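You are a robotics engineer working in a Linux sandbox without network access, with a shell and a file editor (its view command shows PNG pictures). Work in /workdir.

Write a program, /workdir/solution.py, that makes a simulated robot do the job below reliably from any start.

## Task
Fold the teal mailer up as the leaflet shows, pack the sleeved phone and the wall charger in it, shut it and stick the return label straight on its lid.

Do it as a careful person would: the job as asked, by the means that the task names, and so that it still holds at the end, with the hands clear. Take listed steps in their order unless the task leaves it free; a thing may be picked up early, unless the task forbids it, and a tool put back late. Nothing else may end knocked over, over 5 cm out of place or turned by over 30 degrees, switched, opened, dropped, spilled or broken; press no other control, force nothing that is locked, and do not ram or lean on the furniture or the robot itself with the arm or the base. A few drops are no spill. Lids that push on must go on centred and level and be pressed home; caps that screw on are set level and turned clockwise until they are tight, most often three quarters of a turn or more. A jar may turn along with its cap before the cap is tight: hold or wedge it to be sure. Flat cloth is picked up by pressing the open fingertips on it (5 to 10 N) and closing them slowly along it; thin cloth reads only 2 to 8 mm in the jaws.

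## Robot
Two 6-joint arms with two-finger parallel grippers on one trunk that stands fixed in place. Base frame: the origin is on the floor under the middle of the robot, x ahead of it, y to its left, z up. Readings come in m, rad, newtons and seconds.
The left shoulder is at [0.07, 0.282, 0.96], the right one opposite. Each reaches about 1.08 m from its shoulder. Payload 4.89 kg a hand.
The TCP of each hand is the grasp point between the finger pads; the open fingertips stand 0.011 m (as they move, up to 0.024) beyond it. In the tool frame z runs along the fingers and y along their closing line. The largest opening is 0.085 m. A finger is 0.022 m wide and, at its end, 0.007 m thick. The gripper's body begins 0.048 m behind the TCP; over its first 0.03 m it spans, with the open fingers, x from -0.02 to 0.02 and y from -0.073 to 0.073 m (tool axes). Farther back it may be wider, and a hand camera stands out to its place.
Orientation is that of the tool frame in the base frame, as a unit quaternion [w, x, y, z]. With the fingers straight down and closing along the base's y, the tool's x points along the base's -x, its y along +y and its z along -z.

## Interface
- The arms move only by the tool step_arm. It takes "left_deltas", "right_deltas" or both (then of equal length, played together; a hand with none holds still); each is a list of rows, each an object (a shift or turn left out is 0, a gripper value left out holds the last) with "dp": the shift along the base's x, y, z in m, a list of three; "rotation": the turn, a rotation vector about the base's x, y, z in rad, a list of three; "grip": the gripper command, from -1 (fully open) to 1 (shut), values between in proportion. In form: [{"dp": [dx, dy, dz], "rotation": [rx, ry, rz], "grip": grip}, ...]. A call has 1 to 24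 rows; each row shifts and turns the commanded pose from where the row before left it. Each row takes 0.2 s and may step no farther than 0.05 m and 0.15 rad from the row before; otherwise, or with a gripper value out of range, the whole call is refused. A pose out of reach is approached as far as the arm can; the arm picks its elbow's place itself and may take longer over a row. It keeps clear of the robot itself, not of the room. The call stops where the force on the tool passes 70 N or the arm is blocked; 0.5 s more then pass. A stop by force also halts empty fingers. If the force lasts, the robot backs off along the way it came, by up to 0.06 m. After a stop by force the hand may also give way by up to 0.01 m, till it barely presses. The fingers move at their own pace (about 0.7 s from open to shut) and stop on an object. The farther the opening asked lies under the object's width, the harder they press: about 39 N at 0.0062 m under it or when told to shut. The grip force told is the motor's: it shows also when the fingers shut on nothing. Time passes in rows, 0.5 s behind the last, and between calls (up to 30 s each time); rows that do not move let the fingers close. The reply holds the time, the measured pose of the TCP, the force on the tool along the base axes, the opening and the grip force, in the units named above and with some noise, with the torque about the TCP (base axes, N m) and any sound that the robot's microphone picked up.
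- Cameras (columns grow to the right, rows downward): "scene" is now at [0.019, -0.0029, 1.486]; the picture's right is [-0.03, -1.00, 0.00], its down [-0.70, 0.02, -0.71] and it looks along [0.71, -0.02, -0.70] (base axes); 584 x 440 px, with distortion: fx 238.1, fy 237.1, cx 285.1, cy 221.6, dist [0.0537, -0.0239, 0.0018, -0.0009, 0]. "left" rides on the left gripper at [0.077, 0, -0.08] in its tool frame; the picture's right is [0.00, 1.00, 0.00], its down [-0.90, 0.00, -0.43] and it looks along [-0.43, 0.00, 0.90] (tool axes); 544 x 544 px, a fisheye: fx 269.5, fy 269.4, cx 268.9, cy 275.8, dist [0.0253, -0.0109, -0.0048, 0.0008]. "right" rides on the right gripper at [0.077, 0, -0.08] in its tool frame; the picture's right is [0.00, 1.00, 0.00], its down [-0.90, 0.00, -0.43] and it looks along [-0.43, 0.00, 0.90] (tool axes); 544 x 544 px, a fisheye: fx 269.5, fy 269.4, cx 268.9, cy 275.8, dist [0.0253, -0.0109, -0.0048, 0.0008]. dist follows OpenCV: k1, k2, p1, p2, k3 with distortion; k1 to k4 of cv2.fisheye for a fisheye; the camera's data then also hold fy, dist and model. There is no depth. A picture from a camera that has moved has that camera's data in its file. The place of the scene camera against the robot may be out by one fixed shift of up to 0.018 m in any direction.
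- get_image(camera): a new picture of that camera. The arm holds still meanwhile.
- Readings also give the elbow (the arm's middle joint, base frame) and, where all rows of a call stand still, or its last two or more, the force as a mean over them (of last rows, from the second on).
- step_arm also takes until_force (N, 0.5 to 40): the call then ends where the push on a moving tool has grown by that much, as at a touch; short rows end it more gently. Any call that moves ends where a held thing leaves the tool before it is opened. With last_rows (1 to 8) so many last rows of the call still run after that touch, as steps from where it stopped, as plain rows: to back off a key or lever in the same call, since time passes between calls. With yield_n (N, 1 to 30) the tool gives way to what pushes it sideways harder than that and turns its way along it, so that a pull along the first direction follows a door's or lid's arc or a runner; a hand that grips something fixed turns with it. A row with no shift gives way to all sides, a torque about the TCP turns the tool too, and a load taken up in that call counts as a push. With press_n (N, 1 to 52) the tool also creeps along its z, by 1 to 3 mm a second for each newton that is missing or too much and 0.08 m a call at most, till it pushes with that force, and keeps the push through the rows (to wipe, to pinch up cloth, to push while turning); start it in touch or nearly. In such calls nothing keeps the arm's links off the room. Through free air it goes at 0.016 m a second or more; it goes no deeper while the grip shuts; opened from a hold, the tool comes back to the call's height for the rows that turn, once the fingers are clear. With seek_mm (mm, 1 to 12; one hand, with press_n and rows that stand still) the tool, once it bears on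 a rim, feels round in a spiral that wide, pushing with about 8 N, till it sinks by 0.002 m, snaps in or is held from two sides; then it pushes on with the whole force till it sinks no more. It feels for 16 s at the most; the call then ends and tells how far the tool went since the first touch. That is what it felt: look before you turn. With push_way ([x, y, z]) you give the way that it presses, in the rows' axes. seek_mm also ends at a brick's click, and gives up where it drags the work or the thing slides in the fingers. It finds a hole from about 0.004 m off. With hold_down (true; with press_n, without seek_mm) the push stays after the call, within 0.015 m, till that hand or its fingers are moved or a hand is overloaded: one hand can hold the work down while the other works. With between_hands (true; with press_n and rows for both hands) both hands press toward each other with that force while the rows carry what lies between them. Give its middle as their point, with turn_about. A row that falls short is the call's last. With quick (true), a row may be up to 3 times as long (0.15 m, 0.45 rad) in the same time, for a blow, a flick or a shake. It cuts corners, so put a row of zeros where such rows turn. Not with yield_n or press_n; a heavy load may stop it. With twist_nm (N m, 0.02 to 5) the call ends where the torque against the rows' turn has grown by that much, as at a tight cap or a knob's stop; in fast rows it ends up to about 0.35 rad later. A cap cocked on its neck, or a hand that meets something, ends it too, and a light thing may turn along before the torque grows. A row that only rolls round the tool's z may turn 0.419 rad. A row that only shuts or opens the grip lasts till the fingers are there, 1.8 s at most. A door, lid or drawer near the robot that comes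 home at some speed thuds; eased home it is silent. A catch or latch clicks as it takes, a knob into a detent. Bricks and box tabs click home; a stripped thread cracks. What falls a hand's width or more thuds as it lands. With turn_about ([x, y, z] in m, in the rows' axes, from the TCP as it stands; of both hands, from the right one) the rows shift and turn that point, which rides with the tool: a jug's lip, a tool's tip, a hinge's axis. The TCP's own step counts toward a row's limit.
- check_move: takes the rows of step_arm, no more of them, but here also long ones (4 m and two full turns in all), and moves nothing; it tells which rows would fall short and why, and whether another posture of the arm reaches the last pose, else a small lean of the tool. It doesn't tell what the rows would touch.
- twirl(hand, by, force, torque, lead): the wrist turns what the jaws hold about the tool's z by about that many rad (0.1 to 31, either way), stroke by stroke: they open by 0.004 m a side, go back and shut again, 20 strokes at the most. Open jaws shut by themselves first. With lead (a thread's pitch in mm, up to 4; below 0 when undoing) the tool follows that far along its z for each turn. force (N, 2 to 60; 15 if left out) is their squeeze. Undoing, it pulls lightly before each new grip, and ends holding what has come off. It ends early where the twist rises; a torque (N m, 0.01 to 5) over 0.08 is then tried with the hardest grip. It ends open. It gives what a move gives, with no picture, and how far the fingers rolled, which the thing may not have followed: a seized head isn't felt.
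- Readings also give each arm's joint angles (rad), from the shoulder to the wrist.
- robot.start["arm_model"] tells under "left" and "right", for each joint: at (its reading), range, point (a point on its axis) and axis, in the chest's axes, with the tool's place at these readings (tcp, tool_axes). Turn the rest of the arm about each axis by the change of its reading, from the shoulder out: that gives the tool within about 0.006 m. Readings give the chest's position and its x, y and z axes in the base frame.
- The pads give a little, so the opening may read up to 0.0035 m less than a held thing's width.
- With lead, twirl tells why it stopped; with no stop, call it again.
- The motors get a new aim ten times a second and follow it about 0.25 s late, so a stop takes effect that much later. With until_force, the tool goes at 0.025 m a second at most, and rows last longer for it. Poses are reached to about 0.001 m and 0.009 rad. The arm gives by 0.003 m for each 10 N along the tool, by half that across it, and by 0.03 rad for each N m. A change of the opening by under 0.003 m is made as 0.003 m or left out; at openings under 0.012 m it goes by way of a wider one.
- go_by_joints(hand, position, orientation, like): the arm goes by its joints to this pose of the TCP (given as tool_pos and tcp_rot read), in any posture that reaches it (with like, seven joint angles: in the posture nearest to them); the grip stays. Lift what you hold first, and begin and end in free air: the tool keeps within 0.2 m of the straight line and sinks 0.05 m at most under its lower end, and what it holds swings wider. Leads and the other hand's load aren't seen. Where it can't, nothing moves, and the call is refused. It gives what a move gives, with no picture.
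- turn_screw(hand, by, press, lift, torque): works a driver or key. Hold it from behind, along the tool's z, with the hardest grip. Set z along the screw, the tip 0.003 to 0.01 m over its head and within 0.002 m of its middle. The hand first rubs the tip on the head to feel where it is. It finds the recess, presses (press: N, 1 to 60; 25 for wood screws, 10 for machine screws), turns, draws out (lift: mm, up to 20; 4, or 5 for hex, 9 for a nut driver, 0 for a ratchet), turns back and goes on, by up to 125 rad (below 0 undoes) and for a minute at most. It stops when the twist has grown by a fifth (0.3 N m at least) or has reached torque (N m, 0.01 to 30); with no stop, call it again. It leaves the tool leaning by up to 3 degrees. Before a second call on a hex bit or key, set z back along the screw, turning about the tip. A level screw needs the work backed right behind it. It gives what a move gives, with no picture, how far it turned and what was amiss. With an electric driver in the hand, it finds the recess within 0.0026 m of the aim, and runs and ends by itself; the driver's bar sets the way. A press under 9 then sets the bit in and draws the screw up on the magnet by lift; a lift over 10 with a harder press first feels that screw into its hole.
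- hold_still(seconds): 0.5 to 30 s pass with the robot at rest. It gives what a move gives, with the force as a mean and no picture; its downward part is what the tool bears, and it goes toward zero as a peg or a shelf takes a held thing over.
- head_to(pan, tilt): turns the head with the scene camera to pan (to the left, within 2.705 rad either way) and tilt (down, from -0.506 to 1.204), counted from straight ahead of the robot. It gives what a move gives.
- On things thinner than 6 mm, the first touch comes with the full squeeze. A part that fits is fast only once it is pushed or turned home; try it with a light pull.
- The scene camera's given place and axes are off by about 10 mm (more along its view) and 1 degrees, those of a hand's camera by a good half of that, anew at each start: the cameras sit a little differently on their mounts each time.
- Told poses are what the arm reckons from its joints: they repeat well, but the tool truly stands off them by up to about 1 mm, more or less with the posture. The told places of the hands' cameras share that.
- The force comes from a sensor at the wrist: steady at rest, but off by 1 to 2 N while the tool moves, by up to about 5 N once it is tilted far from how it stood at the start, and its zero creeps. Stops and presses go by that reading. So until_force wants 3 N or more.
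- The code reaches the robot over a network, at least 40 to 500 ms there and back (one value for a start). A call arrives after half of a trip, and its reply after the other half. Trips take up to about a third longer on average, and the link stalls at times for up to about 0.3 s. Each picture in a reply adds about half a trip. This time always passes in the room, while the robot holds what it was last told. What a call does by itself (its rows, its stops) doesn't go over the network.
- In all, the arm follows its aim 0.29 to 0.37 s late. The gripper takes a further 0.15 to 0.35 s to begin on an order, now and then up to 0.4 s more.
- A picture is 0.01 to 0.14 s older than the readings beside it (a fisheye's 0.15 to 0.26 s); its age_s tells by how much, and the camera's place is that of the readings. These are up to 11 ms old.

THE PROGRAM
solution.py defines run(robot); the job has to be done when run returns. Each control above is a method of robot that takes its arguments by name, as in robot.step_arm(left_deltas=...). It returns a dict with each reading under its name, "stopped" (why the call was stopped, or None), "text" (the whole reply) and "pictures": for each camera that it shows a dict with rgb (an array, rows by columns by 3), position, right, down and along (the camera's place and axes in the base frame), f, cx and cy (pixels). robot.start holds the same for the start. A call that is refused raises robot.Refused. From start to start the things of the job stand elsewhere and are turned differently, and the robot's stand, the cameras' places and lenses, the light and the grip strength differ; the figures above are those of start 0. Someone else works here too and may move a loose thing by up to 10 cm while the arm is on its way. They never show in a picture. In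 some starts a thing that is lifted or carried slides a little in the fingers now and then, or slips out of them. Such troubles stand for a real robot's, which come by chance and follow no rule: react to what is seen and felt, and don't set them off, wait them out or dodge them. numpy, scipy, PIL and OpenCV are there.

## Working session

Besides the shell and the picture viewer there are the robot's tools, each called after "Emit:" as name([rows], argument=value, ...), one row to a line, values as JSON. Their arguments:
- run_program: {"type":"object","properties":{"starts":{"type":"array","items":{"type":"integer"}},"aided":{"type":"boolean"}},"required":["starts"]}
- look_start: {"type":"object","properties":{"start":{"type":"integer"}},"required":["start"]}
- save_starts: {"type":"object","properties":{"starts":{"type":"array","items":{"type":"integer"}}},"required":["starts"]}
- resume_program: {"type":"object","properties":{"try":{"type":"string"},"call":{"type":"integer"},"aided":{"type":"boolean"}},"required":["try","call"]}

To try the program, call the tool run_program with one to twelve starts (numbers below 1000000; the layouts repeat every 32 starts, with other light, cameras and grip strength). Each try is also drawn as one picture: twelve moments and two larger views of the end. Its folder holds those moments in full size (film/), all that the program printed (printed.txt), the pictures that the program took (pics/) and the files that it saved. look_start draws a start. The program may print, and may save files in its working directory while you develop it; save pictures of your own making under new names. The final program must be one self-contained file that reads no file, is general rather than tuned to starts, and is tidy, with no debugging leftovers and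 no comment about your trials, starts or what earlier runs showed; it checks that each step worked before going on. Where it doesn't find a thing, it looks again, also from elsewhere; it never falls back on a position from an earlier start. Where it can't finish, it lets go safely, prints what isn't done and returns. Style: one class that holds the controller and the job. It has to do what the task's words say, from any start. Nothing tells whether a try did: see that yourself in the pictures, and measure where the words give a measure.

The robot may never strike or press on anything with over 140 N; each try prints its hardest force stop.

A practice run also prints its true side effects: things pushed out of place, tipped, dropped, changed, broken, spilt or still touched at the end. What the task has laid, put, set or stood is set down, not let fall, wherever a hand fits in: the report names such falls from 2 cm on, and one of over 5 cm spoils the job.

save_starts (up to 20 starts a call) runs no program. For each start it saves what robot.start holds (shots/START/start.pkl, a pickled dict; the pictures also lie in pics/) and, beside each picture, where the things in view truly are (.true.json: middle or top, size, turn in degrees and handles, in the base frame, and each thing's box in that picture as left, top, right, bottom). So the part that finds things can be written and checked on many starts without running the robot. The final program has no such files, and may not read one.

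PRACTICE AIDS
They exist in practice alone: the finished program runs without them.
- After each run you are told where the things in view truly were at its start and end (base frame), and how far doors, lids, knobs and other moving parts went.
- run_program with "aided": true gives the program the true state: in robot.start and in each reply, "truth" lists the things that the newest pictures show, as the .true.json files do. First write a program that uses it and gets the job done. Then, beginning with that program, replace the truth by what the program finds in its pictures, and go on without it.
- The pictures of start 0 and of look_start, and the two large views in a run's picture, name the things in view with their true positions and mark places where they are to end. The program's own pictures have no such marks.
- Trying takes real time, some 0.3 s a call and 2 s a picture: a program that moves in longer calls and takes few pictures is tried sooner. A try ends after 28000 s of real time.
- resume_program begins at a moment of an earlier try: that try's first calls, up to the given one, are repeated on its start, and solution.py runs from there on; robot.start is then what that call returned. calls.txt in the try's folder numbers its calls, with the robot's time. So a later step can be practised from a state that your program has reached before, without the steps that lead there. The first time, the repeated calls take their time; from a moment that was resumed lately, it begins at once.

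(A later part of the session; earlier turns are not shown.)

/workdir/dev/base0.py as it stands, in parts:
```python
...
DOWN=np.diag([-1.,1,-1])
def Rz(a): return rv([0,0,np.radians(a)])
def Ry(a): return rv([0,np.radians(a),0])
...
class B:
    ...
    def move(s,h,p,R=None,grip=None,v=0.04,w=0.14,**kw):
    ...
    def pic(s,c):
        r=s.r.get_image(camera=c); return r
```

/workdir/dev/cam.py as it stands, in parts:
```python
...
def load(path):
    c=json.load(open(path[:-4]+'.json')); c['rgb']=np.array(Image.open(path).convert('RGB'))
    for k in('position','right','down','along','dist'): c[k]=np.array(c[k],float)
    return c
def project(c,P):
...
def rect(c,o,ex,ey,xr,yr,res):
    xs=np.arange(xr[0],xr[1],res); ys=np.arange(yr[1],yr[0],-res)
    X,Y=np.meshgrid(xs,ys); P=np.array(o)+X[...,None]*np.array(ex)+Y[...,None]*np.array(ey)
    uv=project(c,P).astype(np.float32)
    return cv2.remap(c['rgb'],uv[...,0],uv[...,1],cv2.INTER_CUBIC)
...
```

View /workdir/v/a.png

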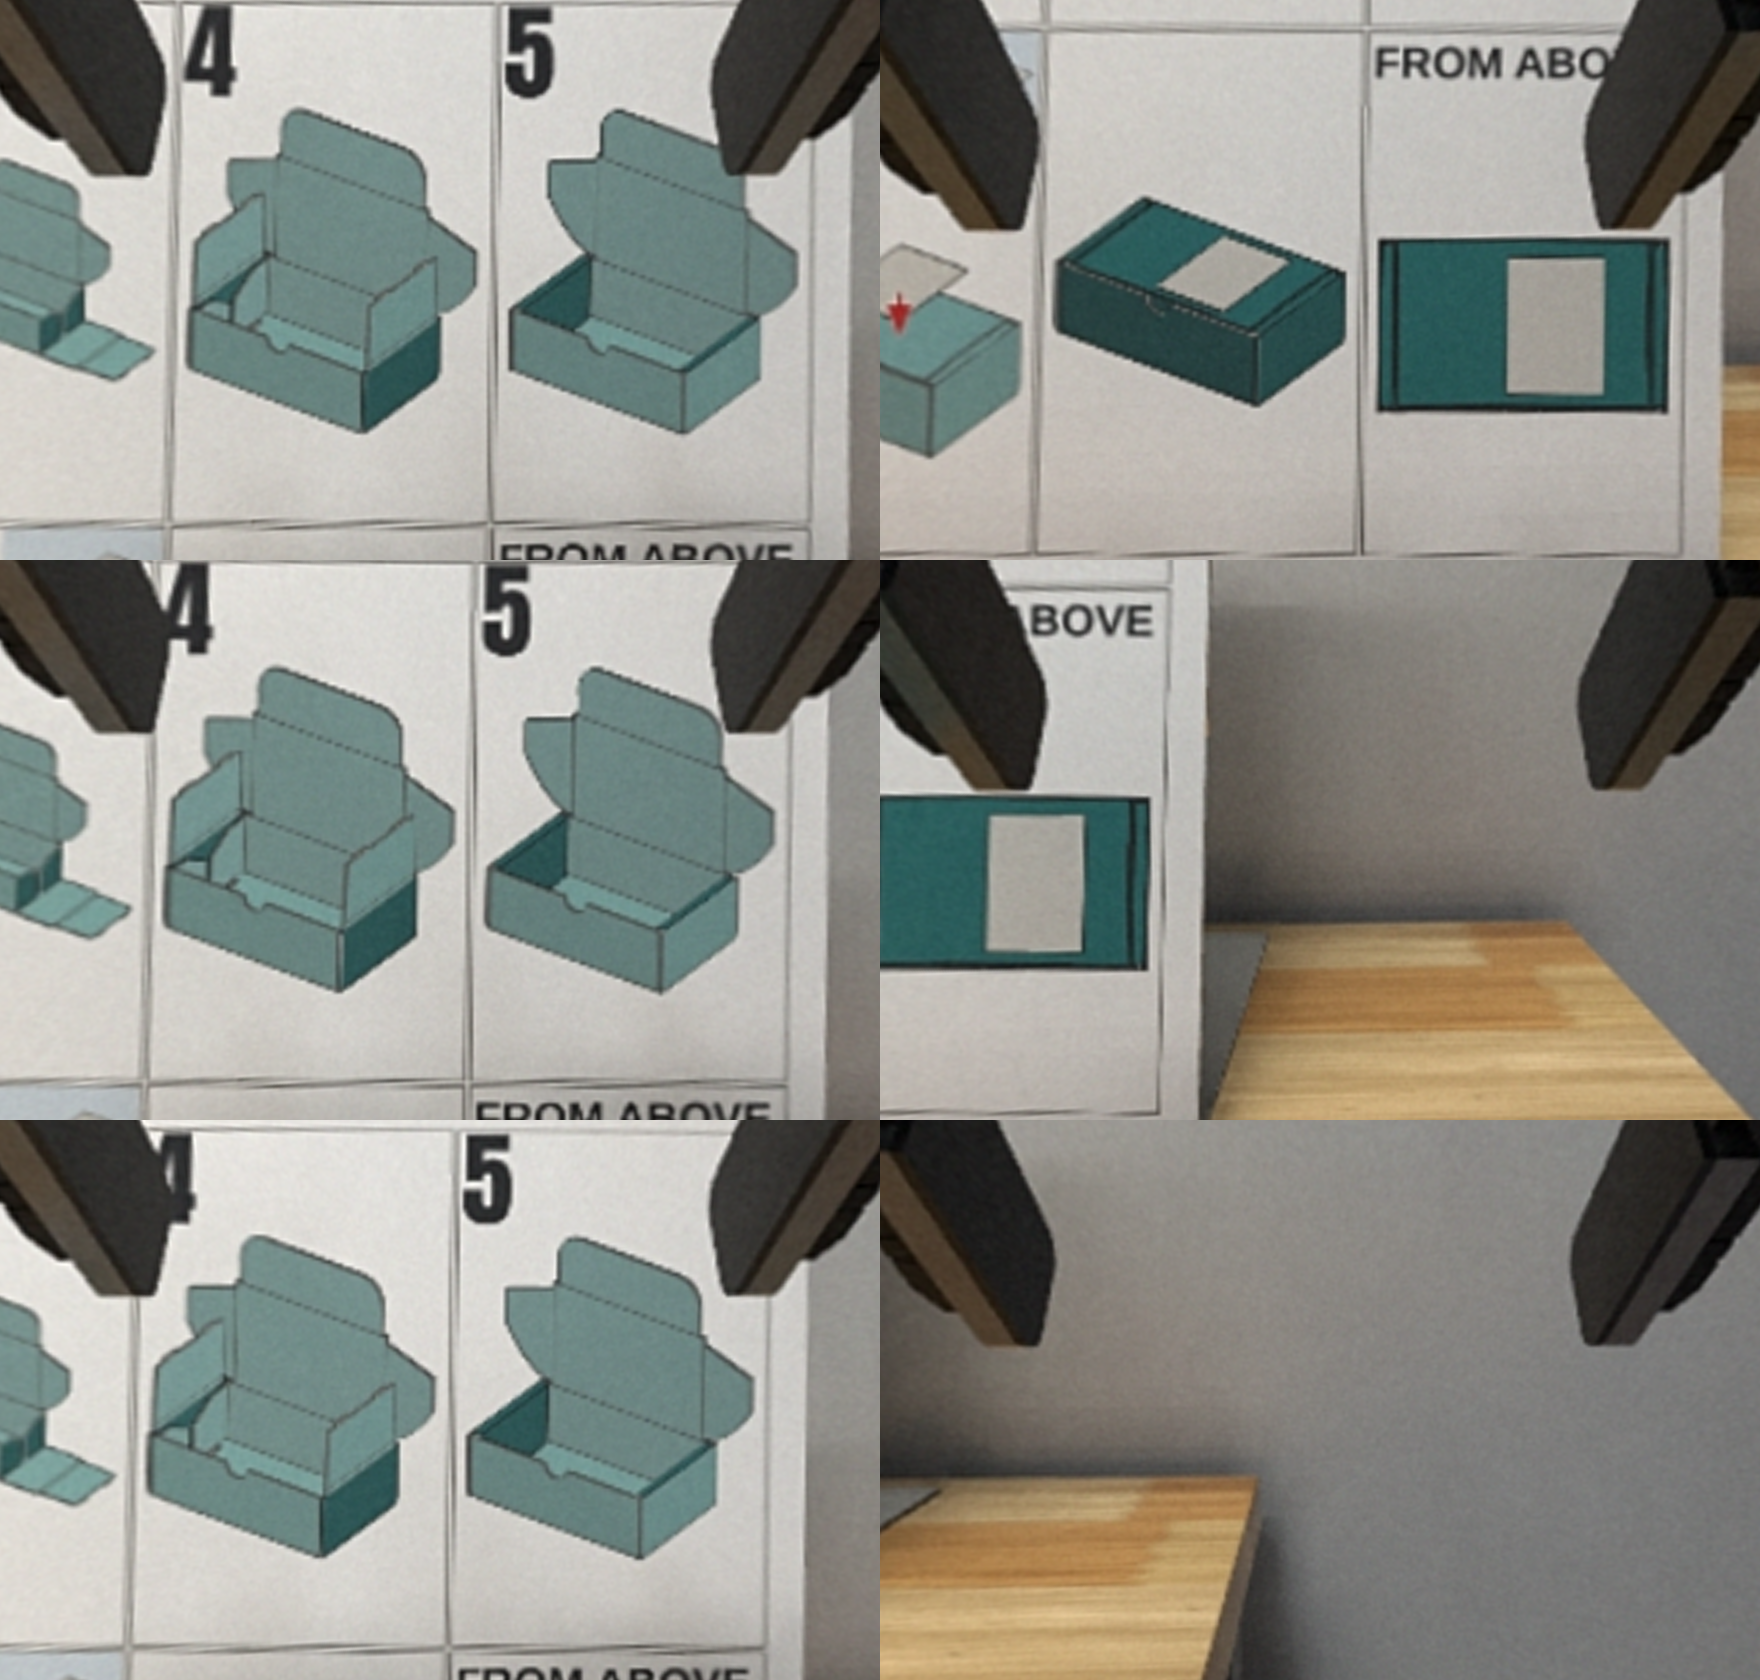

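```bash
cd /workdir; cat > dev/mont.py <<'EOF'
import sys
from PIL import Image, ImageDraw
out=sys.argv[1]; cols=int(sys.argv[2]); sz=int(sys.argv[3]); fs=sys.argv[4:]
rows=(len(fs)+cols-1)//cols
im=Image.new('RGB',(cols*sz,rows*sz))
for i,f in enumerate(fs):
    a=Image.open(f).convert('RGB')
    if 'left' in f.split('/')[-1] or 'right' in f.split('/')[-1]: a=a.rotate(180)
    a=a.resize((sz,int(sz*a.size[1]/a.size[0])),Image.LANCZOS); ImageDraw.Draw(a).text((3,3),f.split('/')[-1],fill=(255,255,0))
    im.paste(a,((i%cols)*sz,(i//cols)*sz))
im.save(out)
EOF
python3 dev/mont.py v/a.png 3 600 runs/004_start0/pics/0[45]*_left.png
```

```text
(no output)
```

View /workdir/v/a.png

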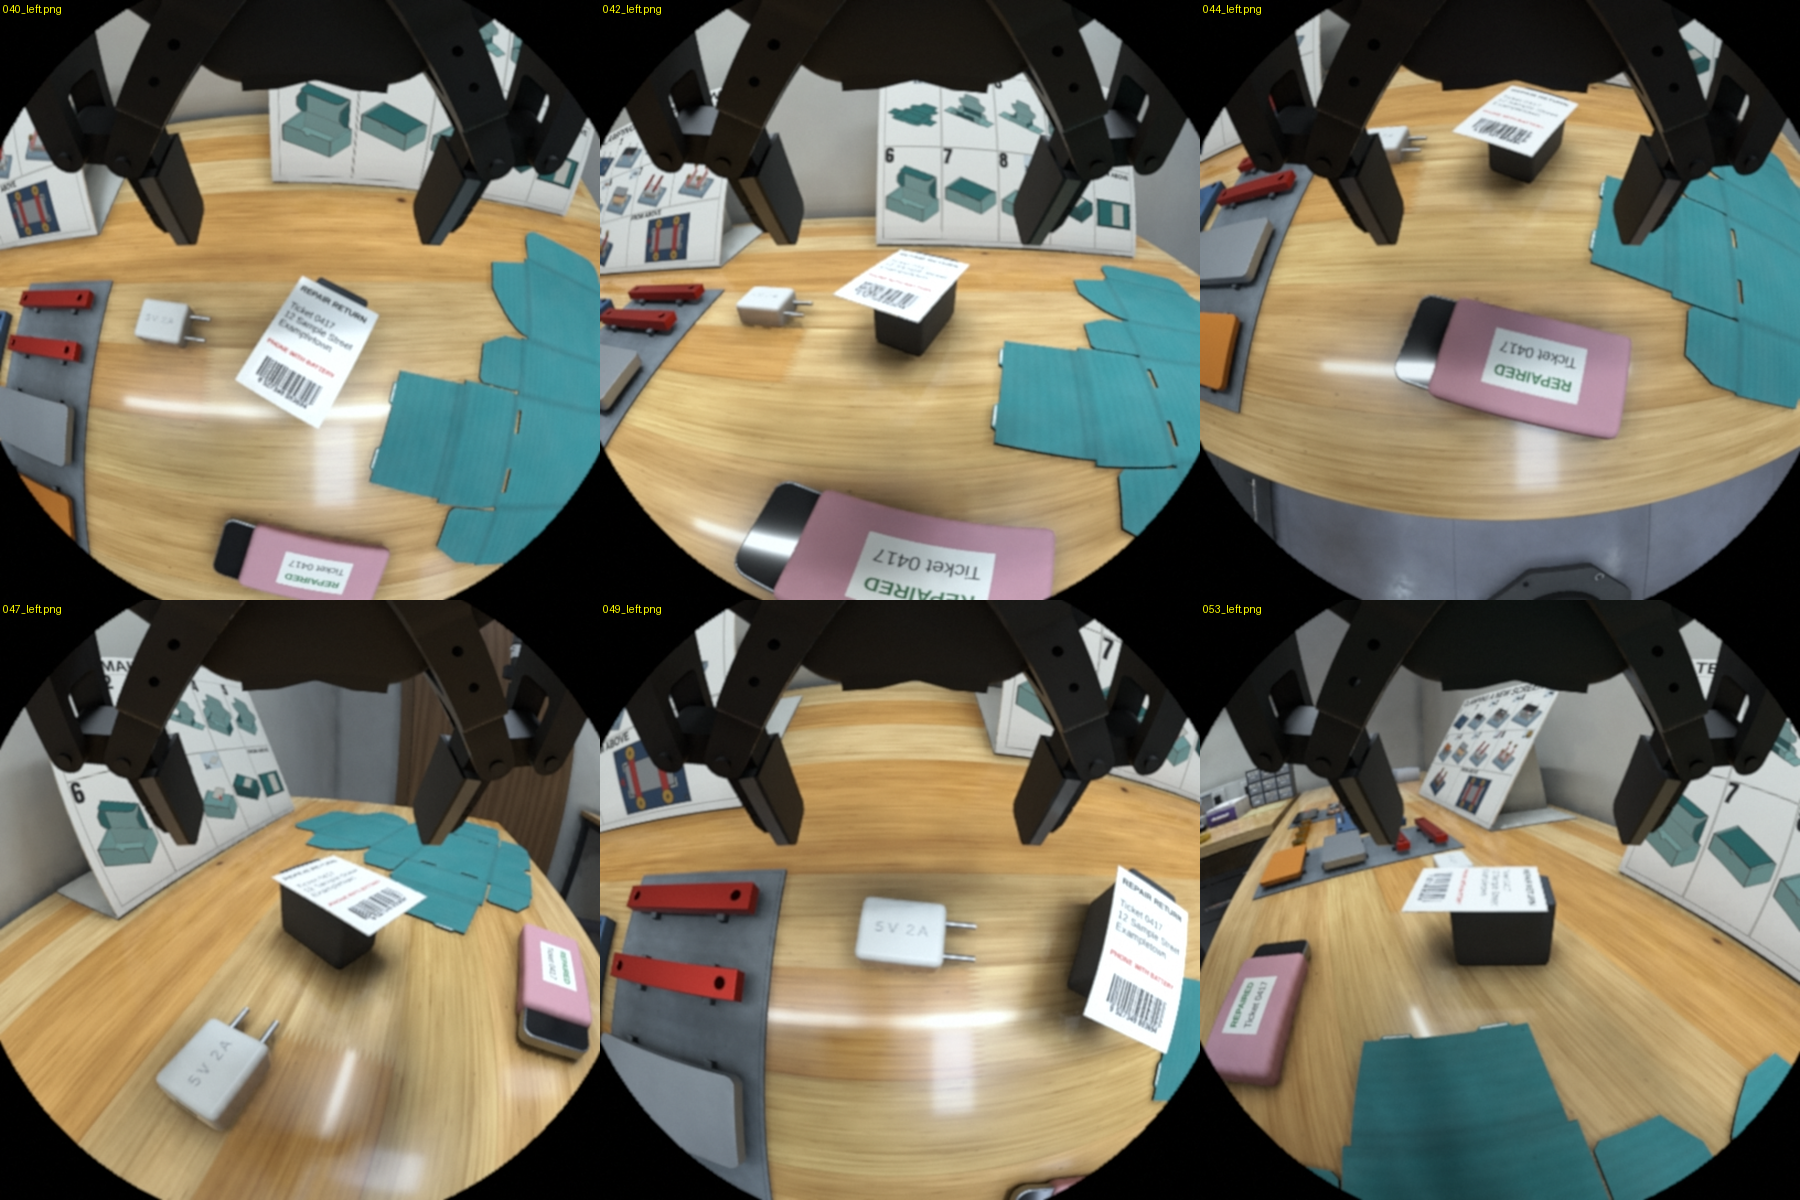

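```bash
cd /workdir; cat dev/base0.py > solution.py; cat >> solution.py <<'EOF'
def run(robot):
    b=B(robot)
    T={}
    def tr(r):
        for t in r.get('truth',{'things':[]}) if isinstance(r.get('truth'),list) else r['truth']['things']: T[t['name']]=t
    tr(robot.start)
    b.move('left',[0.9,0.2,0.95],Ry(-45)@DOWN)
    for z,ys in ((0.99,(0.15,0.06)),(0.86,(0.06,0.15))):
        for y in ys:
            x=1.065+(z-0.74)*0.385-0.04
            r=b.move('left',[x,y,z],Ry(-45)@DOWN); tr(b.pic('left')); print(r['left_tool_pos'])
    b.move('left',[0.6,0.45,1.05],DOWN)
    c=np.array([0.759,-0.109,0]); 
    Rb=Rz(-19)
    b.move('right',[0.8,-0.12,0.92],Ry(0)@DOWN)
    for u,v in ((0.2,0),(0.15,0.1),(0.15,-0.1),(0.02,-0.14),(0,0),(0.02,0.14),(-0.06,0.09),(-0.06,-0.09)):
        r=b.move('right',c+Rb@np.array([u+0.05,v,0.83]),Rb@Ry(5)@DOWN); tr(b.pic('right')); print(r['right_tool_pos'],b.p['right'],r['text'][:100] if 'short' in r['text'] else '')
    json.dump(T,open('T.json','w'))
EOF
```

```text
(no output)
```

Emit:
run_program(starts=[0], aided=true)

```text
start 0: the program ran to its end; ended at 30 s after 27 calls; force stops 0; side effects: none; picture: runs/005_start0/film.png
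truly, at the start (base frame, m): teal mailer middle [0.759, -0.109, 0.741], turned -109.0 degrees; sleeved phone middle [0.713, 0.157, 0.748], turned 75.0 degrees; teal mailer inside top [0.763, -0.111, 0.743], turned -109.0 degrees; wall charger middle [0.907, 0.265, 0.751], turned -97.0 degrees; return label middle [0.878, 0.15, 0.793], turned -120.0 degrees; teal mailer right front ear middle [0.648, -0.186, 0.741], turned to -0.0 degrees (shut 90.0, open 0.0); teal mailer right inner wall middle [0.701, -0.281, 0.741], turned to 0.0 degrees (shut 90.0, open 0.0); teal mailer right wall top middle [0.711, -0.251, 0.741], turned to 0.0 degrees (shut 90.0, open 0.0); teal mailer right outer wall middle [0.721, -0.221, 0.741], turned to -0.0 degrees (shut 90.0, open 0.0); orange silicone pad middle [0.707, 0.423, 0.753], turned -90.0 degrees; teal mailer right back ear middle [0.8, -0.237, 0.741], turned to 0.0 degrees (shut 90.0, open 0.0); teal mailer front wall middle [0.682, -0.083, 0.741], turned to 0.0 degrees (shut 90.0, open 0.0); pressure plate middle [0.795, 0.423, 0.755], turned -90.0 degrees; grey press parts mat middle [0.811, 0.423, 0.745], turned -90.0 degrees; brass thumb nut middle [0.717, 0.524, 0.748], turned -90.0 degrees; teal mailer back wall middle [0.836, -0.135, 0.741], turned to -0.0 degrees (shut 90.0, open 0.0)
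truly, at the end (base frame, m): teal mailer middle [0.759, -0.109, 0.741], turned -109.0 degrees; sleeved phone middle [0.713, 0.157, 0.748], turned 75.0 degrees; teal mailer inside top [0.763, -0.111, 0.743], turned -109.0 degrees; wall charger middle [0.907, 0.265, 0.751], turned -97.0 degrees; return label middle [0.878, 0.15, 0.793], turned -120.0 degrees; teal mailer right inner wall middle [0.701, -0.281, 0.741], turned to 0.0 degrees (shut 90.0, open 0.0); teal mailer right wall top middle [0.711, -0.251, 0.741], turned to 0.0 degrees (shut 90.0, open 0.0); teal mailer right front ear middle [0.648, -0.186, 0.741], turned to -0.0 degrees (shut 90.0, open 0.0); teal mailer right outer wall middle [0.721, -0.221, 0.741], turned to -0.0 degrees (shut 90.0, open 0.0); teal mailer right back ear middle [0.8, -0.237, 0.741], turned to 0.0 degrees (shut 90.0, open 0.0); teal mailer front wall middle [0.682, -0.083, 0.741], turned to 0.0 degrees (shut 90.0, open 0.0); teal mailer back wall middle [0.836, -0.135, 0.741], turned to -0.0 degrees (shut 90.0, open 0.0); teal mailer right lid wing middle [0.881, -0.254, 0.741], turned to 0.0 degrees (shut 90.0, open 0.0); teal mailer lid middle [0.912, -0.161, 0.741], turned to -0.0 degrees (shut 90.0, open 0.0); teal mailer left front ear middle [0.717, 0.019, 0.741], turned to -0.0 degrees (shut 90.0, open 0.0); teal mailer left outer wall middle [0.796, 0.002, 0.741], turned to -0.0 degrees (shut 90.0, open 0.0)
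truly, parts that move: teal mailer right front ear turns from 90 (shut) to 0 (open) degrees: -0 at the start, -0 to -0 on the way, -0 at the end; teal mailer right inner wall turns from 90 (shut) to 0 (open) degrees: 0 at the start, 0 to 0 on the way, 0 at the end; teal mailer right wall top turns from 90 (shut) to 0 (open) degrees: 0 at the start, 0 to 0 on the way, 0 at the end; teal mailer right outer wall turns from 90 (shut) to 0 (open) degrees: -0 at the start, -0 to -0 on the way, -0 at the end; teal mailer right back ear turns from 90 (shut) to 0 (open) degrees: 0 at the start, 0 to 0 on the way, 0 at the end; teal mailer front wall turns from 90 (shut) to 0 (open) degrees: 0 at the start, 0 to 0 on the way, 0 at the end; teal mailer back wall turns from 90 (shut) to 0 (open) degrees: -0 at the start, -0 to -0 on the way, -0 at the end; teal mailer left inner wall turns from 90 (shut) to 0 (open) degrees: 0 at the start, 0 to 0 on the way, 0 at the end
[1.0809, 0.1595, 0.9829]
[1.0784, 0.1497, 0.9828]
[1.0292, 0.1503, 0.8531]
[1.029, 0.2405, 0.8524]
[0.9256, -0.1664, 0.8613] [ 0.99537964 -0.19039204  0.83      ] clock: 18.2
left_tool_pos: [0.5579, 0.5399, 1.0433]
left_tcp_rot: [0.002, 0.001, 1.0, -0.002]
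left_c
[0.9202, -0.1419, 0.8606] [ 0.98066053 -0.07956177  0.83      ] clock: 19.4
left_tool_pos: [0.5579, 0.5402, 1.0433]
left_tcp_rot: [0.002, 0.001, 1.0, -0.002]
left_c
[0.8553, -0.3313, 0.8608] [ 0.9155469  -0.26866549  0.83      ] 
[0.7193, -0.3269, 0.8605] [ 0.77960676 -0.26416237  0.83      ] 
[0.746, -0.1879, 0.8608] [ 0.80627593 -0.12527841  0.83      ] 
[0.8102, -0.0619, 0.8609] [8.70765842e-01 5.82829772e-04 8.30000000e-01] 
[0.7189, -0.0831, 0.8604] [ 0.77884595 -0.02064765  0.83      ] 
[0.66, -0.2535, 0.8611] [ 0.72024368 -0.19084099  0.83      ]
```

```bash
cd /workdir; ls runs/005_start0 runs/005_start0/pics | head -50; cat > dev/lf.py <<'EOF'
import sys; sys.path.insert(0,'dev')
from cam import *
import glob
fs=sorted(glob.glob('runs/005_start0/pics/0*_left.png'))[1:]
o=np.array([1.063,-0.234,0.741]); ey=np.array([0.1087,0,0.279]);ey/=np.linalg.norm(ey); ex=np.array([-0.035,-1,0.]);ex/=np.linalg.norm(ex)
ex=np.array([-0.035,-1,0.])
ims=[]
for f in (fs[1],fs[2]):
    c=load(f); n=np.cross(ex,ey); 
    p=c['position']+c['along']*((o-c['position'])@n/(c['along']@n)); x=(p-o)@ex;y=(p-o)@ey
    yy=0.20 if y>0.15 else 0.075
    ims.append(rect(c,o,ex,ey,(x-0.08,x+0.2-1e-6),(yy-0.07,yy+0.07-1e-6),0.00025))
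Image.fromarray(np.vstack(ims)).save('v/a.png')
fs=sorted(glob.glob('runs/005_start0/pics/0*_right.png'))[1:]+['runs/003_start0/pics/002_right.png']
a=np.radians(-109); ex=np.array([np.cos(a),np.sin(a),0]); ey=np.array([-np.sin(a),np.cos(a),0]); o=np.array([0.759,-0.109,0.743])
res=0.0004; xr=(-0.23,0.23-1e-6); yr=(-0.13,0.27-1e-6)
X,Y=np.meshgrid(np.arange(*xr,res),np.arange(yr[1],yr[0],-res)); P=o+X[...,None]*ex+Y[...,None]*ey
best=np.full(X.shape,1e9); out=np.zeros(X.shape+(3,),np.uint8)
for f in fs:
    c=load(f); im=rect(c,o,ex,ey,xr,yr,res); uv=project(c,P)
    d=np.linalg.norm(P-c['position'],axis=-1)**2/(c['position'][2]-0.743)
    ok=(np.hypot(uv[...,0]-272,uv[...,1]-272)<250)&(uv[...,1]<315)
    m=ok&(d<best); out[m]=im[m]; best[m]=d[m]
out=np.ascontiguousarray(out)
np.save('v/mosaic.npy',out)
for x in np.arange(-0.22,0.23,0.02):
    i=int((x-xr[0])/res); out[:,i]=out[:,i]//4*3+60; cv2.putText(out,'%d'%round(x*1000),(i-10,12),0,0.4,(0,0,0))
for y in np.arange(-0.12,0.27,0.02):
    i=int((yr[1]-y)/res); out[i]=out[i]//4*3+60; cv2.putText(out,'%d'%round(y*1000),(0,i),0,0.4,(0,0,0))
Image.fromarray(out).resize((1725,1500),Image.LANCZOS).save('v/b.png')
EOF
python3 dev/lf.py; python3 -c "
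import json,numpy as np
T=json.load(open('/workdir/runs/005_start0/T.json'))
a=np.radians(-109); ex=np.array([np.cos(a),np.sin(a),0]); ey=np.array([-np.sin(a),np.cos(a),0]); o=np.array([0.759,-0.109,0.74])
M=np.array([ex,ey,[0,0,1]])
for n,t in T.items():
    if 'pivot' in t: print(n,'c',(M@(t['centre']-o)).round(4),'piv',(M@(t['pivot']-o)).round(4),'ax',(M@t['axis']).round(1),[(M@(h-o)).round(4) for h in t.get('handles',[])],t['shut_open'])
    else: print(t)
"
```

```text
runs/005_start0:
T.json
calls.txt
film
film.png
pics
printed.txt
solution.py

runs/005_start0/pics:
000_left.json
000_left.png
000_right.json
000_right.png
000_scene.json
000_scene.png
003_left.json
003_left.png
006_left.json
006_left.png
008_left.json
008_left.png
010_left.json
010_left.png
016_right.json
016_right.png
018_right.json
018_right.png
020_right.json
020_right.png
022_right.json
022_right.png
025_right.json
025_right.png
027_right.json
027_right.png
029_right.json
029_right.png
032_right.json
032_right.png
{'name': 'teal mailer', 'centre': [0.759, -0.109, 0.741], 'size': [0.176, 0.105, 0.003], 'yaw': -109.0, 'tilt': 0, 'foot_top_z': [0.74, 0.743]}
{'name': 'sleeved phone', 'centre': [0.713, 0.157, 0.748], 'size': [0.126, 0.059, 0.017], 'yaw': 75.0, 'tilt': 0, 'foot_top_z': [0.74, 0.757]}
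{'name': 'teal mailer inside', 'top': [0.763, -0.111, 0.743], 'size': [0.132, 0.078], 'yaw': -109.0}
{'name': 'wall charger', 'centre': [0.907, 0.265, 0.751], 'size': [0.064, 0.036, 0.022], 'yaw': -97.0, 'tilt': 0, 'foot_top_z': [0.74, 0.762]}
{'name': 'return label', 'centre': [0.878, 0.15, 0.793], 'size': [0.06, 0.085, 0.0], 'yaw': -120.0, 'tilt': 0, 'foot_top_z': [0.792, 0.793]}
teal mailer right front ear c [ 0.1089 -0.0799  0.001 ] piv [ 0.0852 -0.0817  0.001 ] ax [ 0. -1.  0.] [array([ 0.1263, -0.075 ,  0.001 ])] [90.0, 0.0]
teal mailer right inner wall c [0.1815 0.0012 0.001 ] piv [0.1531 0.0009 0.001 ] ax [ 0. -1.  0.] [array([0.2027, 0.0011, 0.001 ])] [90.0, 0.0]
teal mailer right wall top c [0.1499 0.0008 0.001 ] piv [0.1467 0.0008 0.001 ] ax [ 0. -1.  0.] [] [90.0, 0.0]
teal mailer right outer wall c [0.1183 0.0005 0.001 ] piv [0.0885 0.0009 0.001 ] ax [ 0. -1.  0.] [] [90.0, 0.0]
{'name': 'orange silicone pad', 'centre': [0.707, 0.423, 0.753], 'size': [0.124, 0.058, 0.006], 'yaw': -90.0, 'tilt': 0, 'foot_top_z': [0.75, 0.756]}
teal mailer right back ear c [0.1077 0.0804 0.001 ] piv [0.0846 0.0831 0.001 ] ax [ 0. -1.  0.] [array([0.1248, 0.0768, 0.001 ])] [90.0, 0.0]
teal mailer front wall c [ 0.0005 -0.0813  0.001 ] piv [ 0.0002 -0.0528  0.001 ] ax [-1. -0.  0.] [] [90.0, 0.0]
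{'name': 'pressure plate', 'centre': [0.795, 0.423, 0.755], 'size': [0.124, 0.058, 0.01], 'yaw': -90.0, 'tilt': 0, 'foot_top_z': [0.75, 0.76]}
{'name': 'grey press parts mat', 'centre': [0.811, 0.423, 0.745], 'size': [0.144, 0.292, 0.01], 'yaw': -90.0, 'tilt': 0, 'foot_top_z': [0.74, 0.75]}
{'name': 'brass thumb nut', 'centre': [0.717, 0.524, 0.748], 'size': [0.026, 0.026, 0.016], 'yaw': -90.0, 'tilt': 0, 'foot_top_z': [0.74, 0.756]}
teal mailer back wall c [-0.0005  0.0813  0.001 ] piv [-0.0002  0.0528  0.001 ] ax [1. 0. 0.] [] [90.0, 0.0]
{'name': 'mailer leaflet', 'centre': [1.149, -0.025, 0.882], 'size': [0.42, 0.155, 0.283], 'yaw': -92.0, 'tilt': 0, 'foot_top_z': [0.74, 1.023]}
{'name': 'steel label block', 'centre': [0.893, 0.141, 0.766], 'size': [0.04, 0.066, 0.052], 'yaw': -120.0, 'tilt': 0, 'foot_top_z': [0.74, 0.792]}
teal mailer left lid wing c [-0.099   0.1616  0.001 ] piv [-0.0781  0.1592  0.001 ] ax [-0.  1.  0.] [array([-0.1184,  0.1718,  0.001 ])] [90.0, 0.0]
teal mailer left inner wall c [-0.1815 -0.0012  0.001 ] piv [-0.1531 -0.0009  0.001 ] ax [-0.  1.  0.] [array([-0.2024, -0.002 ,  0.001 ])] [90.0, 0.0]
teal mailer left back ear c [-0.1077  0.0793  0.001 ] piv [-0.0852  0.0817  0.001 ] ax [-0.  1.  0.] [array([-0.1253,  0.0753,  0.001 ])] [90.0, 0.0]
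teal mailer left wall top c [-0.1499 -0.0008  0.001 ] piv [-0.1458 -0.0005  0.001 ] ax [-0.  1.  0.] [] [90.0, 0.0]
teal mailer left outer wall c [-0.117  -0.0012  0.001 ] piv [-0.0876 -0.0005  0.001 ] ax [-0.  1.  0.] [] [90.0, 0.0]
{'name': 'red clamp bar', 'centre': [0.875, 0.423, 0.755], 'size': [0.118, 0.018, 0.01], 'yaw': -90.0, 'tilt': 0, 'foot_top_z': [0.75, 0.76]}
teal mailer lid c [-0.0006  0.1616  0.001 ] piv [-1.00e-04  1.11e-01  1.00e-03] ax [1. 0. 0.] [] [90.0, 0.0]
teal mailer tuck flap c [-0.0014  0.2375  0.001 ] piv [-0.0011  0.2122  0.001 ] ax [1. 0. 0.] [array([-0.0013,  0.2555,  0.001 ])] [90.0, 0.0]
teal mailer right lid wing c [0.0974 0.1626 0.001 ] piv [0.0759 0.1605 0.001 ] ax [ 0. -1.  0.] [array([0.1172, 0.1726, 0.001 ])] [90.0, 0.0]
teal mailer left front ear c [-0.1074 -0.0814  0.001 ] piv [-0.0836 -0.0827  0.001 ] ax [-0.  1.  0.] [array([-0.1248, -0.0768,  0.001 ])] [90.0, 0.0]
```

View /workdir/v/a.png

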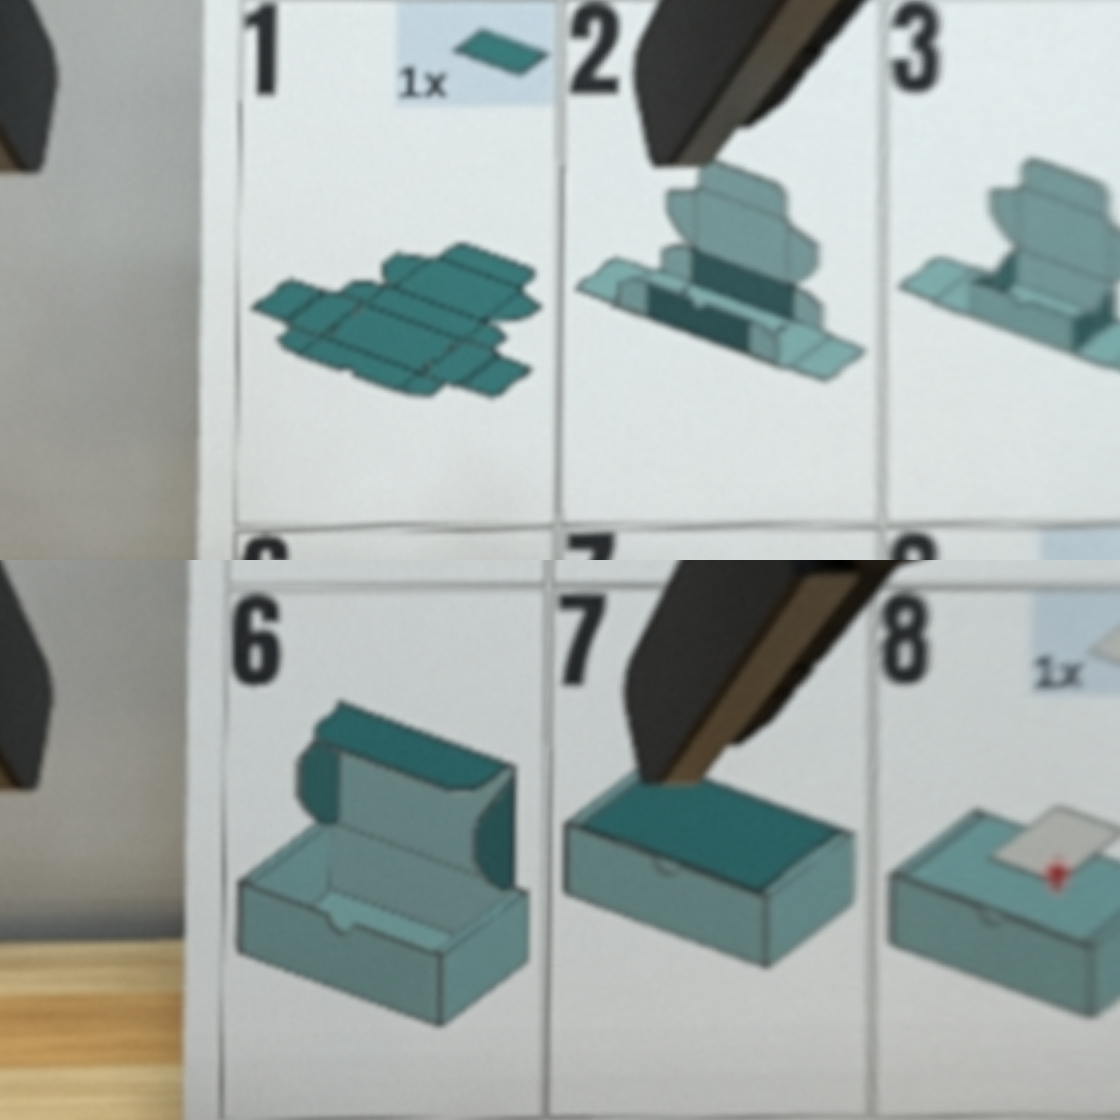

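View /workdir/v/b.png

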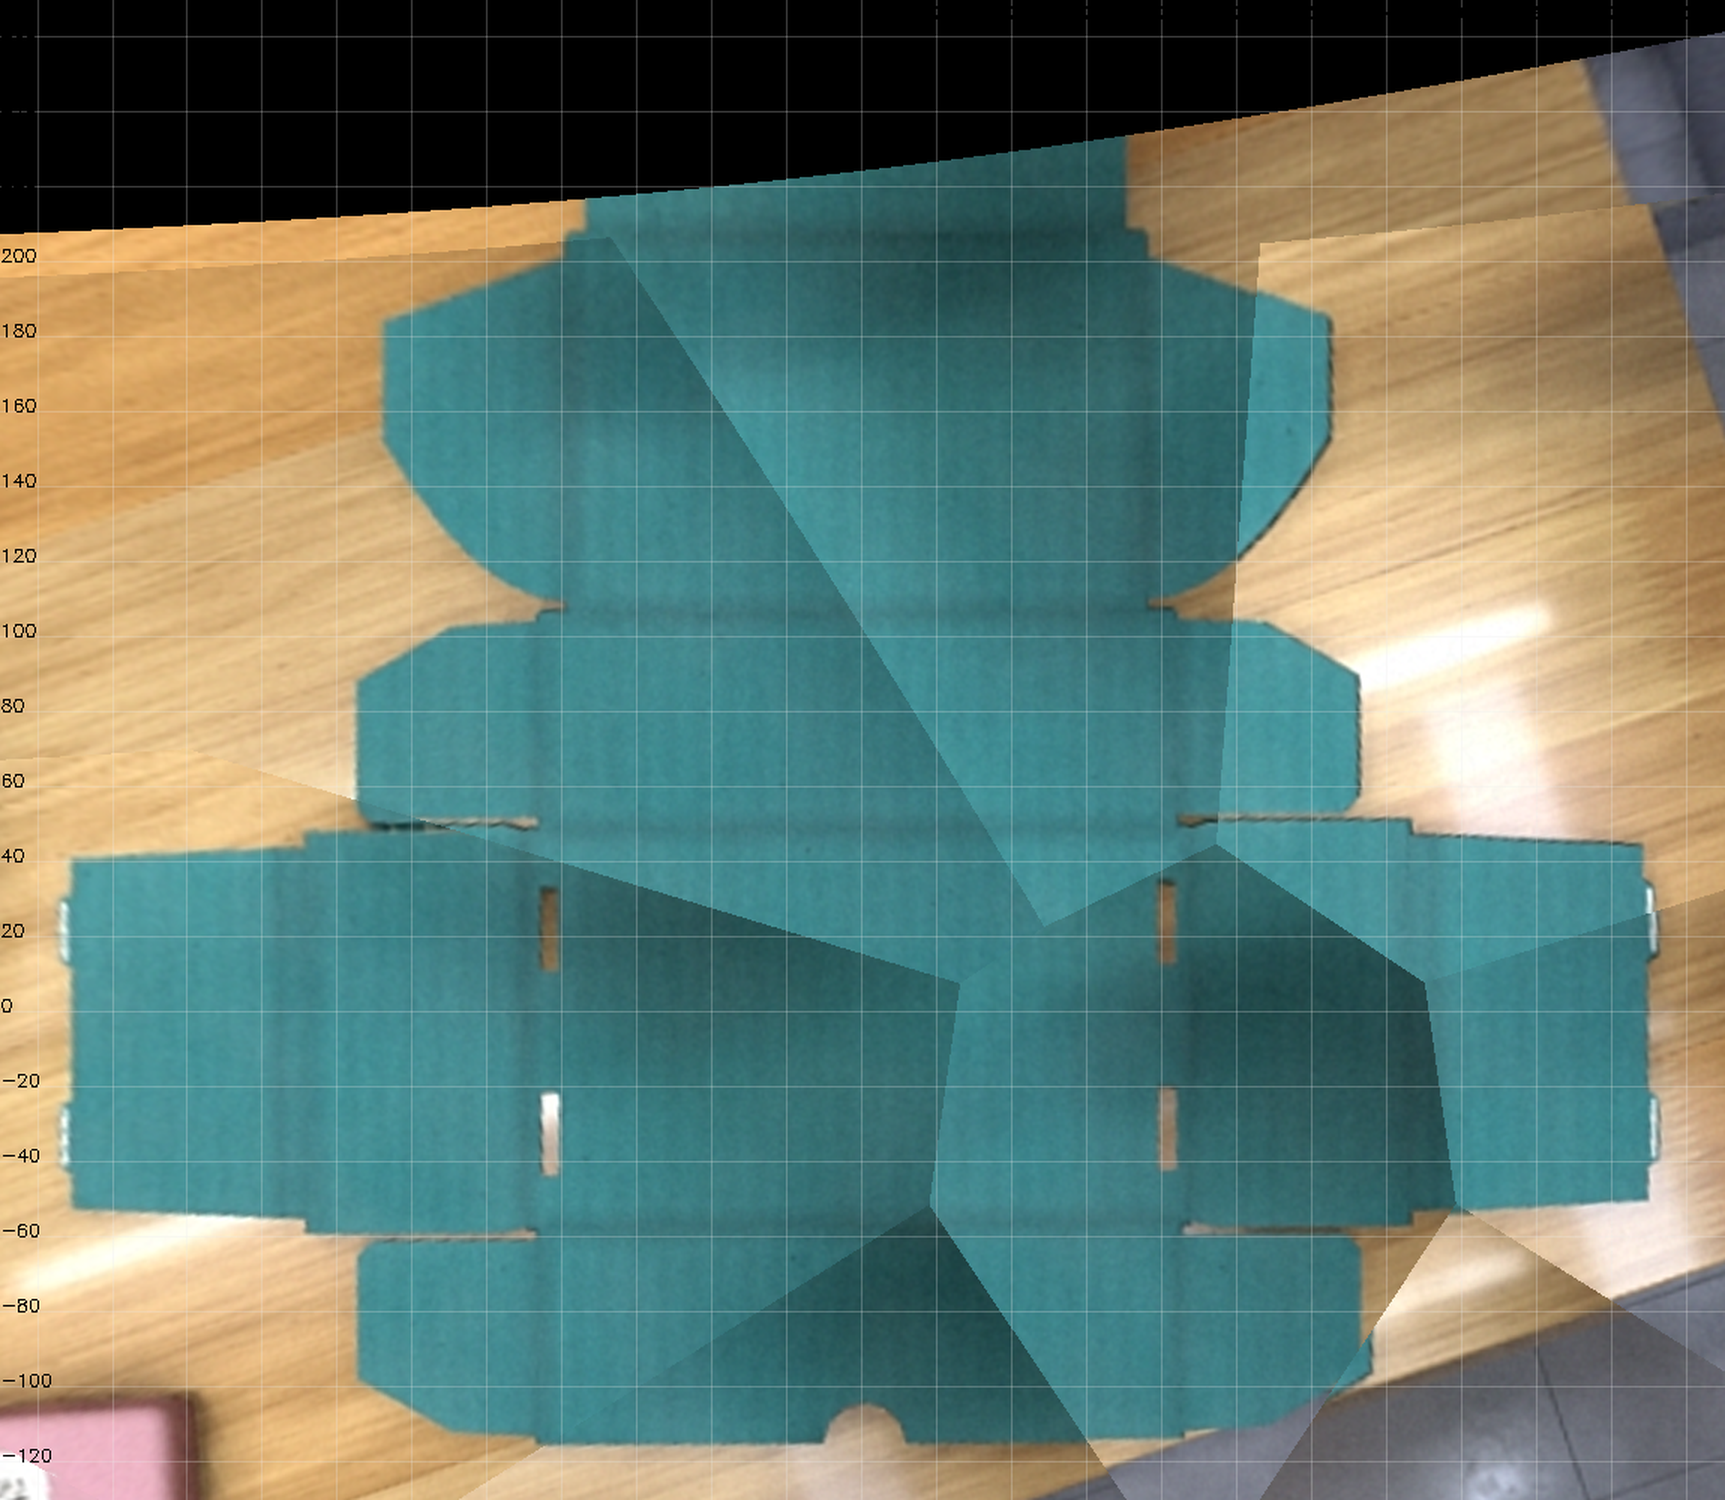

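```bash
cd /workdir
cat > dev/base1.py <<'EOF'
import numpy as np, json, time
from scipy.spatial.transform import Rotation as Rot
def R_of(q): return Rot.from_quat([q[1],q[2],q[3],q[0]]).as_matrix()
def rv(v): return Rot.from_rotvec(v).as_matrix()
def Rz(a): return rv([0,0,np.radians(a)])
def Ry(a): return rv([0,np.radians(a),0])
def Rx(a): return rv([np.radians(a),0,0])
def unit(v): v=np.array(v,float); return v/np.linalg.norm(v)
def ori(z,cam):
    z=unit(z); x=np.array(cam,float); x=unit(x-z*(x@z)); return np.column_stack([x,np.cross(z,x),z])
def tipoff(w): return 0.011+np.sqrt(0.0575**2-(w/2-0.0055)**2)-0.044
def gcmd(w): return float(np.clip(1-2*w/0.085,-1,1))
H=('left','right')
np.set_printoptions(precision=1,suppress=True,linewidth=200)
SHORT={'front wall':'F','back wall':'B','lid':'Lid','tuck flap':'Tuck'}
for s_,S_ in (('left','l'),('right','r')):
    for a_,b_ in (('front ear','FE'),('back ear','BE'),('outer wall','O'),('wall top','T'),('inner wall','I'),('lid wing','W')): SHORT[s_+' '+a_]=S_+b_
class B:
    """positions in mm in the box frame, of the fingertip"""
    def __init__(s,robot):
        s.r=robot; s.last=robot.start
        if 'left_tool_pos' not in s.last: s.last=robot.hold_still(seconds=0.5)
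        s.p={};s.R={};s.w={}
        for h in H: s.sync(h); s.w[h]=s.last[h+'_opening']
        s.T={}; s.note(robot.start); s.note(s.last)
        if 'teal mailer' not in s.T: s.pic('scene')
        s.frame()
    def frame(s):
        t=s.T['teal mailer']; s.o=np.array([t['centre'][0],t['centre'][1],0.74]); s.Rb=Rz(t['yaw'])
    def note(s,r):
        t=r.get('truth')
        if t is None: return {}
        t=t['things'] if isinstance(t,dict) else t
        d={x['name']:x for x in t}; s.T.update(d); return d
    def angles(s,d): return {SHORT[n[12:]]:round(t['now']) for n,t in d.items() if n[12:] in SHORT}
    def sync(s,h):
        s.p[h]=np.array(s.last[h+'_tool_pos']); s.R[h]=R_of(s.last[h+'_tcp_rot'])
    def tip(s,h):
        R=R_of(s.last[h+'_tcp_rot']); return s.Rb.T@(np.array(s.last[h+'_tool_pos'])+R[:,2]*tipoff(s.last[h+'_opening'])-s.o)*1000
    def ctip(s,h): return s.Rb.T@(s.p[h]+s.R[h][:,2]*tipoff(s.w[h])-s.o)*1000
    def force(s,h): return s.Rb.T@np.array(s.last[h+'_contact_force'])
    def rows(s,h,way,v,w):
        out=[];p0=s.p[h]+s.R[h][:,2]*tipoff(s.w[h]);R0=s.R[h];pp=s.p[h];RR=R0;w0=s.w[h]
        for wp in way:
            p=p0 if wp[0] is None else s.o+s.Rb@np.array(wp[0],float)/1000
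            R=R0 if len(wp)<2 or wp[1] is None else s.Rb@wp[1]
            w1=w0 if len(wp)<3 or wp[2] is None else wp[2]/1000
            r=Rot.from_matrix(R@R0.T).as_rotvec()
            n=max(1,int(np.ceil(max(np.linalg.norm(p-p0)/(v/1000),np.linalg.norm(r)/w)-1e-6)))
            for i in range(1,n+1):
                Ri=rv(r*i/n)@R0; wi=w0+(w1-w0)*i/n; pi=p0+(p-p0)*i/n-Ri[:,2]*tipoff(wi)
                row=dict(dp=list(pi-pp),rotation=list(Rot.from_matrix(Ri@RR.T).as_rotvec()))
                if w1!=w0: row['grip']=gcmd(wi)
                out.append((row,pi,Ri,wi)); pp,RR=pi,Ri
            p0,R0,w0=p,R,w1
        return out
    def go(s,left=None,right=None,v=30,w=0.14,say=None,**kw):
        rs={h:s.rows(h,way if isinstance(way,list) else [way],v,w) for h,way in (('left',left),('right',right)) if way is not None}
        n=max(len(x) for x in rs.values())
        for h in rs: rs[h]+=[({},)+rs[h][-1][1:]]*(n-len(rs[h]))
        if 'push_way' in kw: kw['push_way']=list(s.Rb@unit(kw['push_way']))
        for i in range(0,n,24):
            s.last=s.r.step_arm(**{h+'_deltas':[x[0] for x in rs[h][i:i+24]] for h in rs},**kw)
            extra=[l for l in s.last['text'].split('\n') if not l.startswith(('left_','right_','clock','chest','head pan','left joints','right joints'))]
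            if extra or s.last['stopped']: print('   >>',s.last['stopped'],extra)
            for h in rs:
                _,s.p[h],s.R[h],s.w[h]=rs[h][min(i+23,n-1)]
                if s.last['stopped'] or kw or np.linalg.norm(s.p[h]-s.last[h+'_tool_pos'])>0.006:
                    if not kw and not s.last['stopped']: print('   >> short',h,(s.p[h]-s.last[h+'_tool_pos'])*1000)
                    s.sync(h)
            if s.last['stopped']: break
        if say is not None: s.say(say)
        return s.last
    def say(s,t=''):
        print('%6.1f'%s.last['clock'],t,' '.join(f"{h[0]}:{s.tip(h)} F{s.force(h)} w{s.last[h+'_opening']*1000:.1f}" for h in H),s.angles(s.note(s.last)))
    def wait(s,t=0.5,say=None):
        s.last=s.r.hold_still(seconds=t)
        if say is not None: s.say(say)
    def pic(s,*cs):
        a={}
        for c in cs:
            r=s.r.get_image(camera=c); a.update(s.angles(s.note(r)))
        t=s.T['teal mailer']
        if hasattr(s,'o'): print('      pic',cs,a,'box',s.Rb.T@(np.array(t['centre'])-s.o)*1000,t['yaw'],t['tilt'])
        return a
EOF
cat dev/base1.py > solution.py; cat >> solution.py <<'EOF'
def run(robot):
    b=B(robot)
    RL=ori([0.4,0,-1],[0,-1,0]); RR=ori([0,0,-1],[0,-1,0])
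    b.go(left=[((-30,0,150),RL,0),((-30,0,15),)],right=[((235,0,150),RR,0),((235,0,8),)],say='above')
    b.go(left=((-30,0,-5),),v=3,until_force=5,say='touch')
    b.go(left=[(None,)]*5,press_n=15,hold_down=True,say='hold')
    b.go(right=((235,0,-5),),v=2,until_force=3,say='table')
    b.wait(say='w')
    z=b.tip('right')[2]
    b.go(right=((235,0,z+1.0),),say='up')
    b.wait(say='w')
    b.go(right=((205,0,z+1.0),),v=2,until_force=3,say='edge')
    b.wait(say='w')
    b.pic('right')
    for i in range(5):
        t=b.tip('right')
        b.go(right=(t+[0,0,6],),v=1,press_n=4,push_way=[-1,0,0],say='lift')
    b.pic('right','left')
    for i in range(4):
        t=b.tip('right')
        b.go(right=(t+[-10,0,0],),v=3,say='push')
    b.pic('right','left')
    b.go(right=((235,0,40),),v=5,say='back')
    b.pic('right')
    b.wait(10,say='w')
    b.pic('right')
EOF
```

```text
(no output)
```

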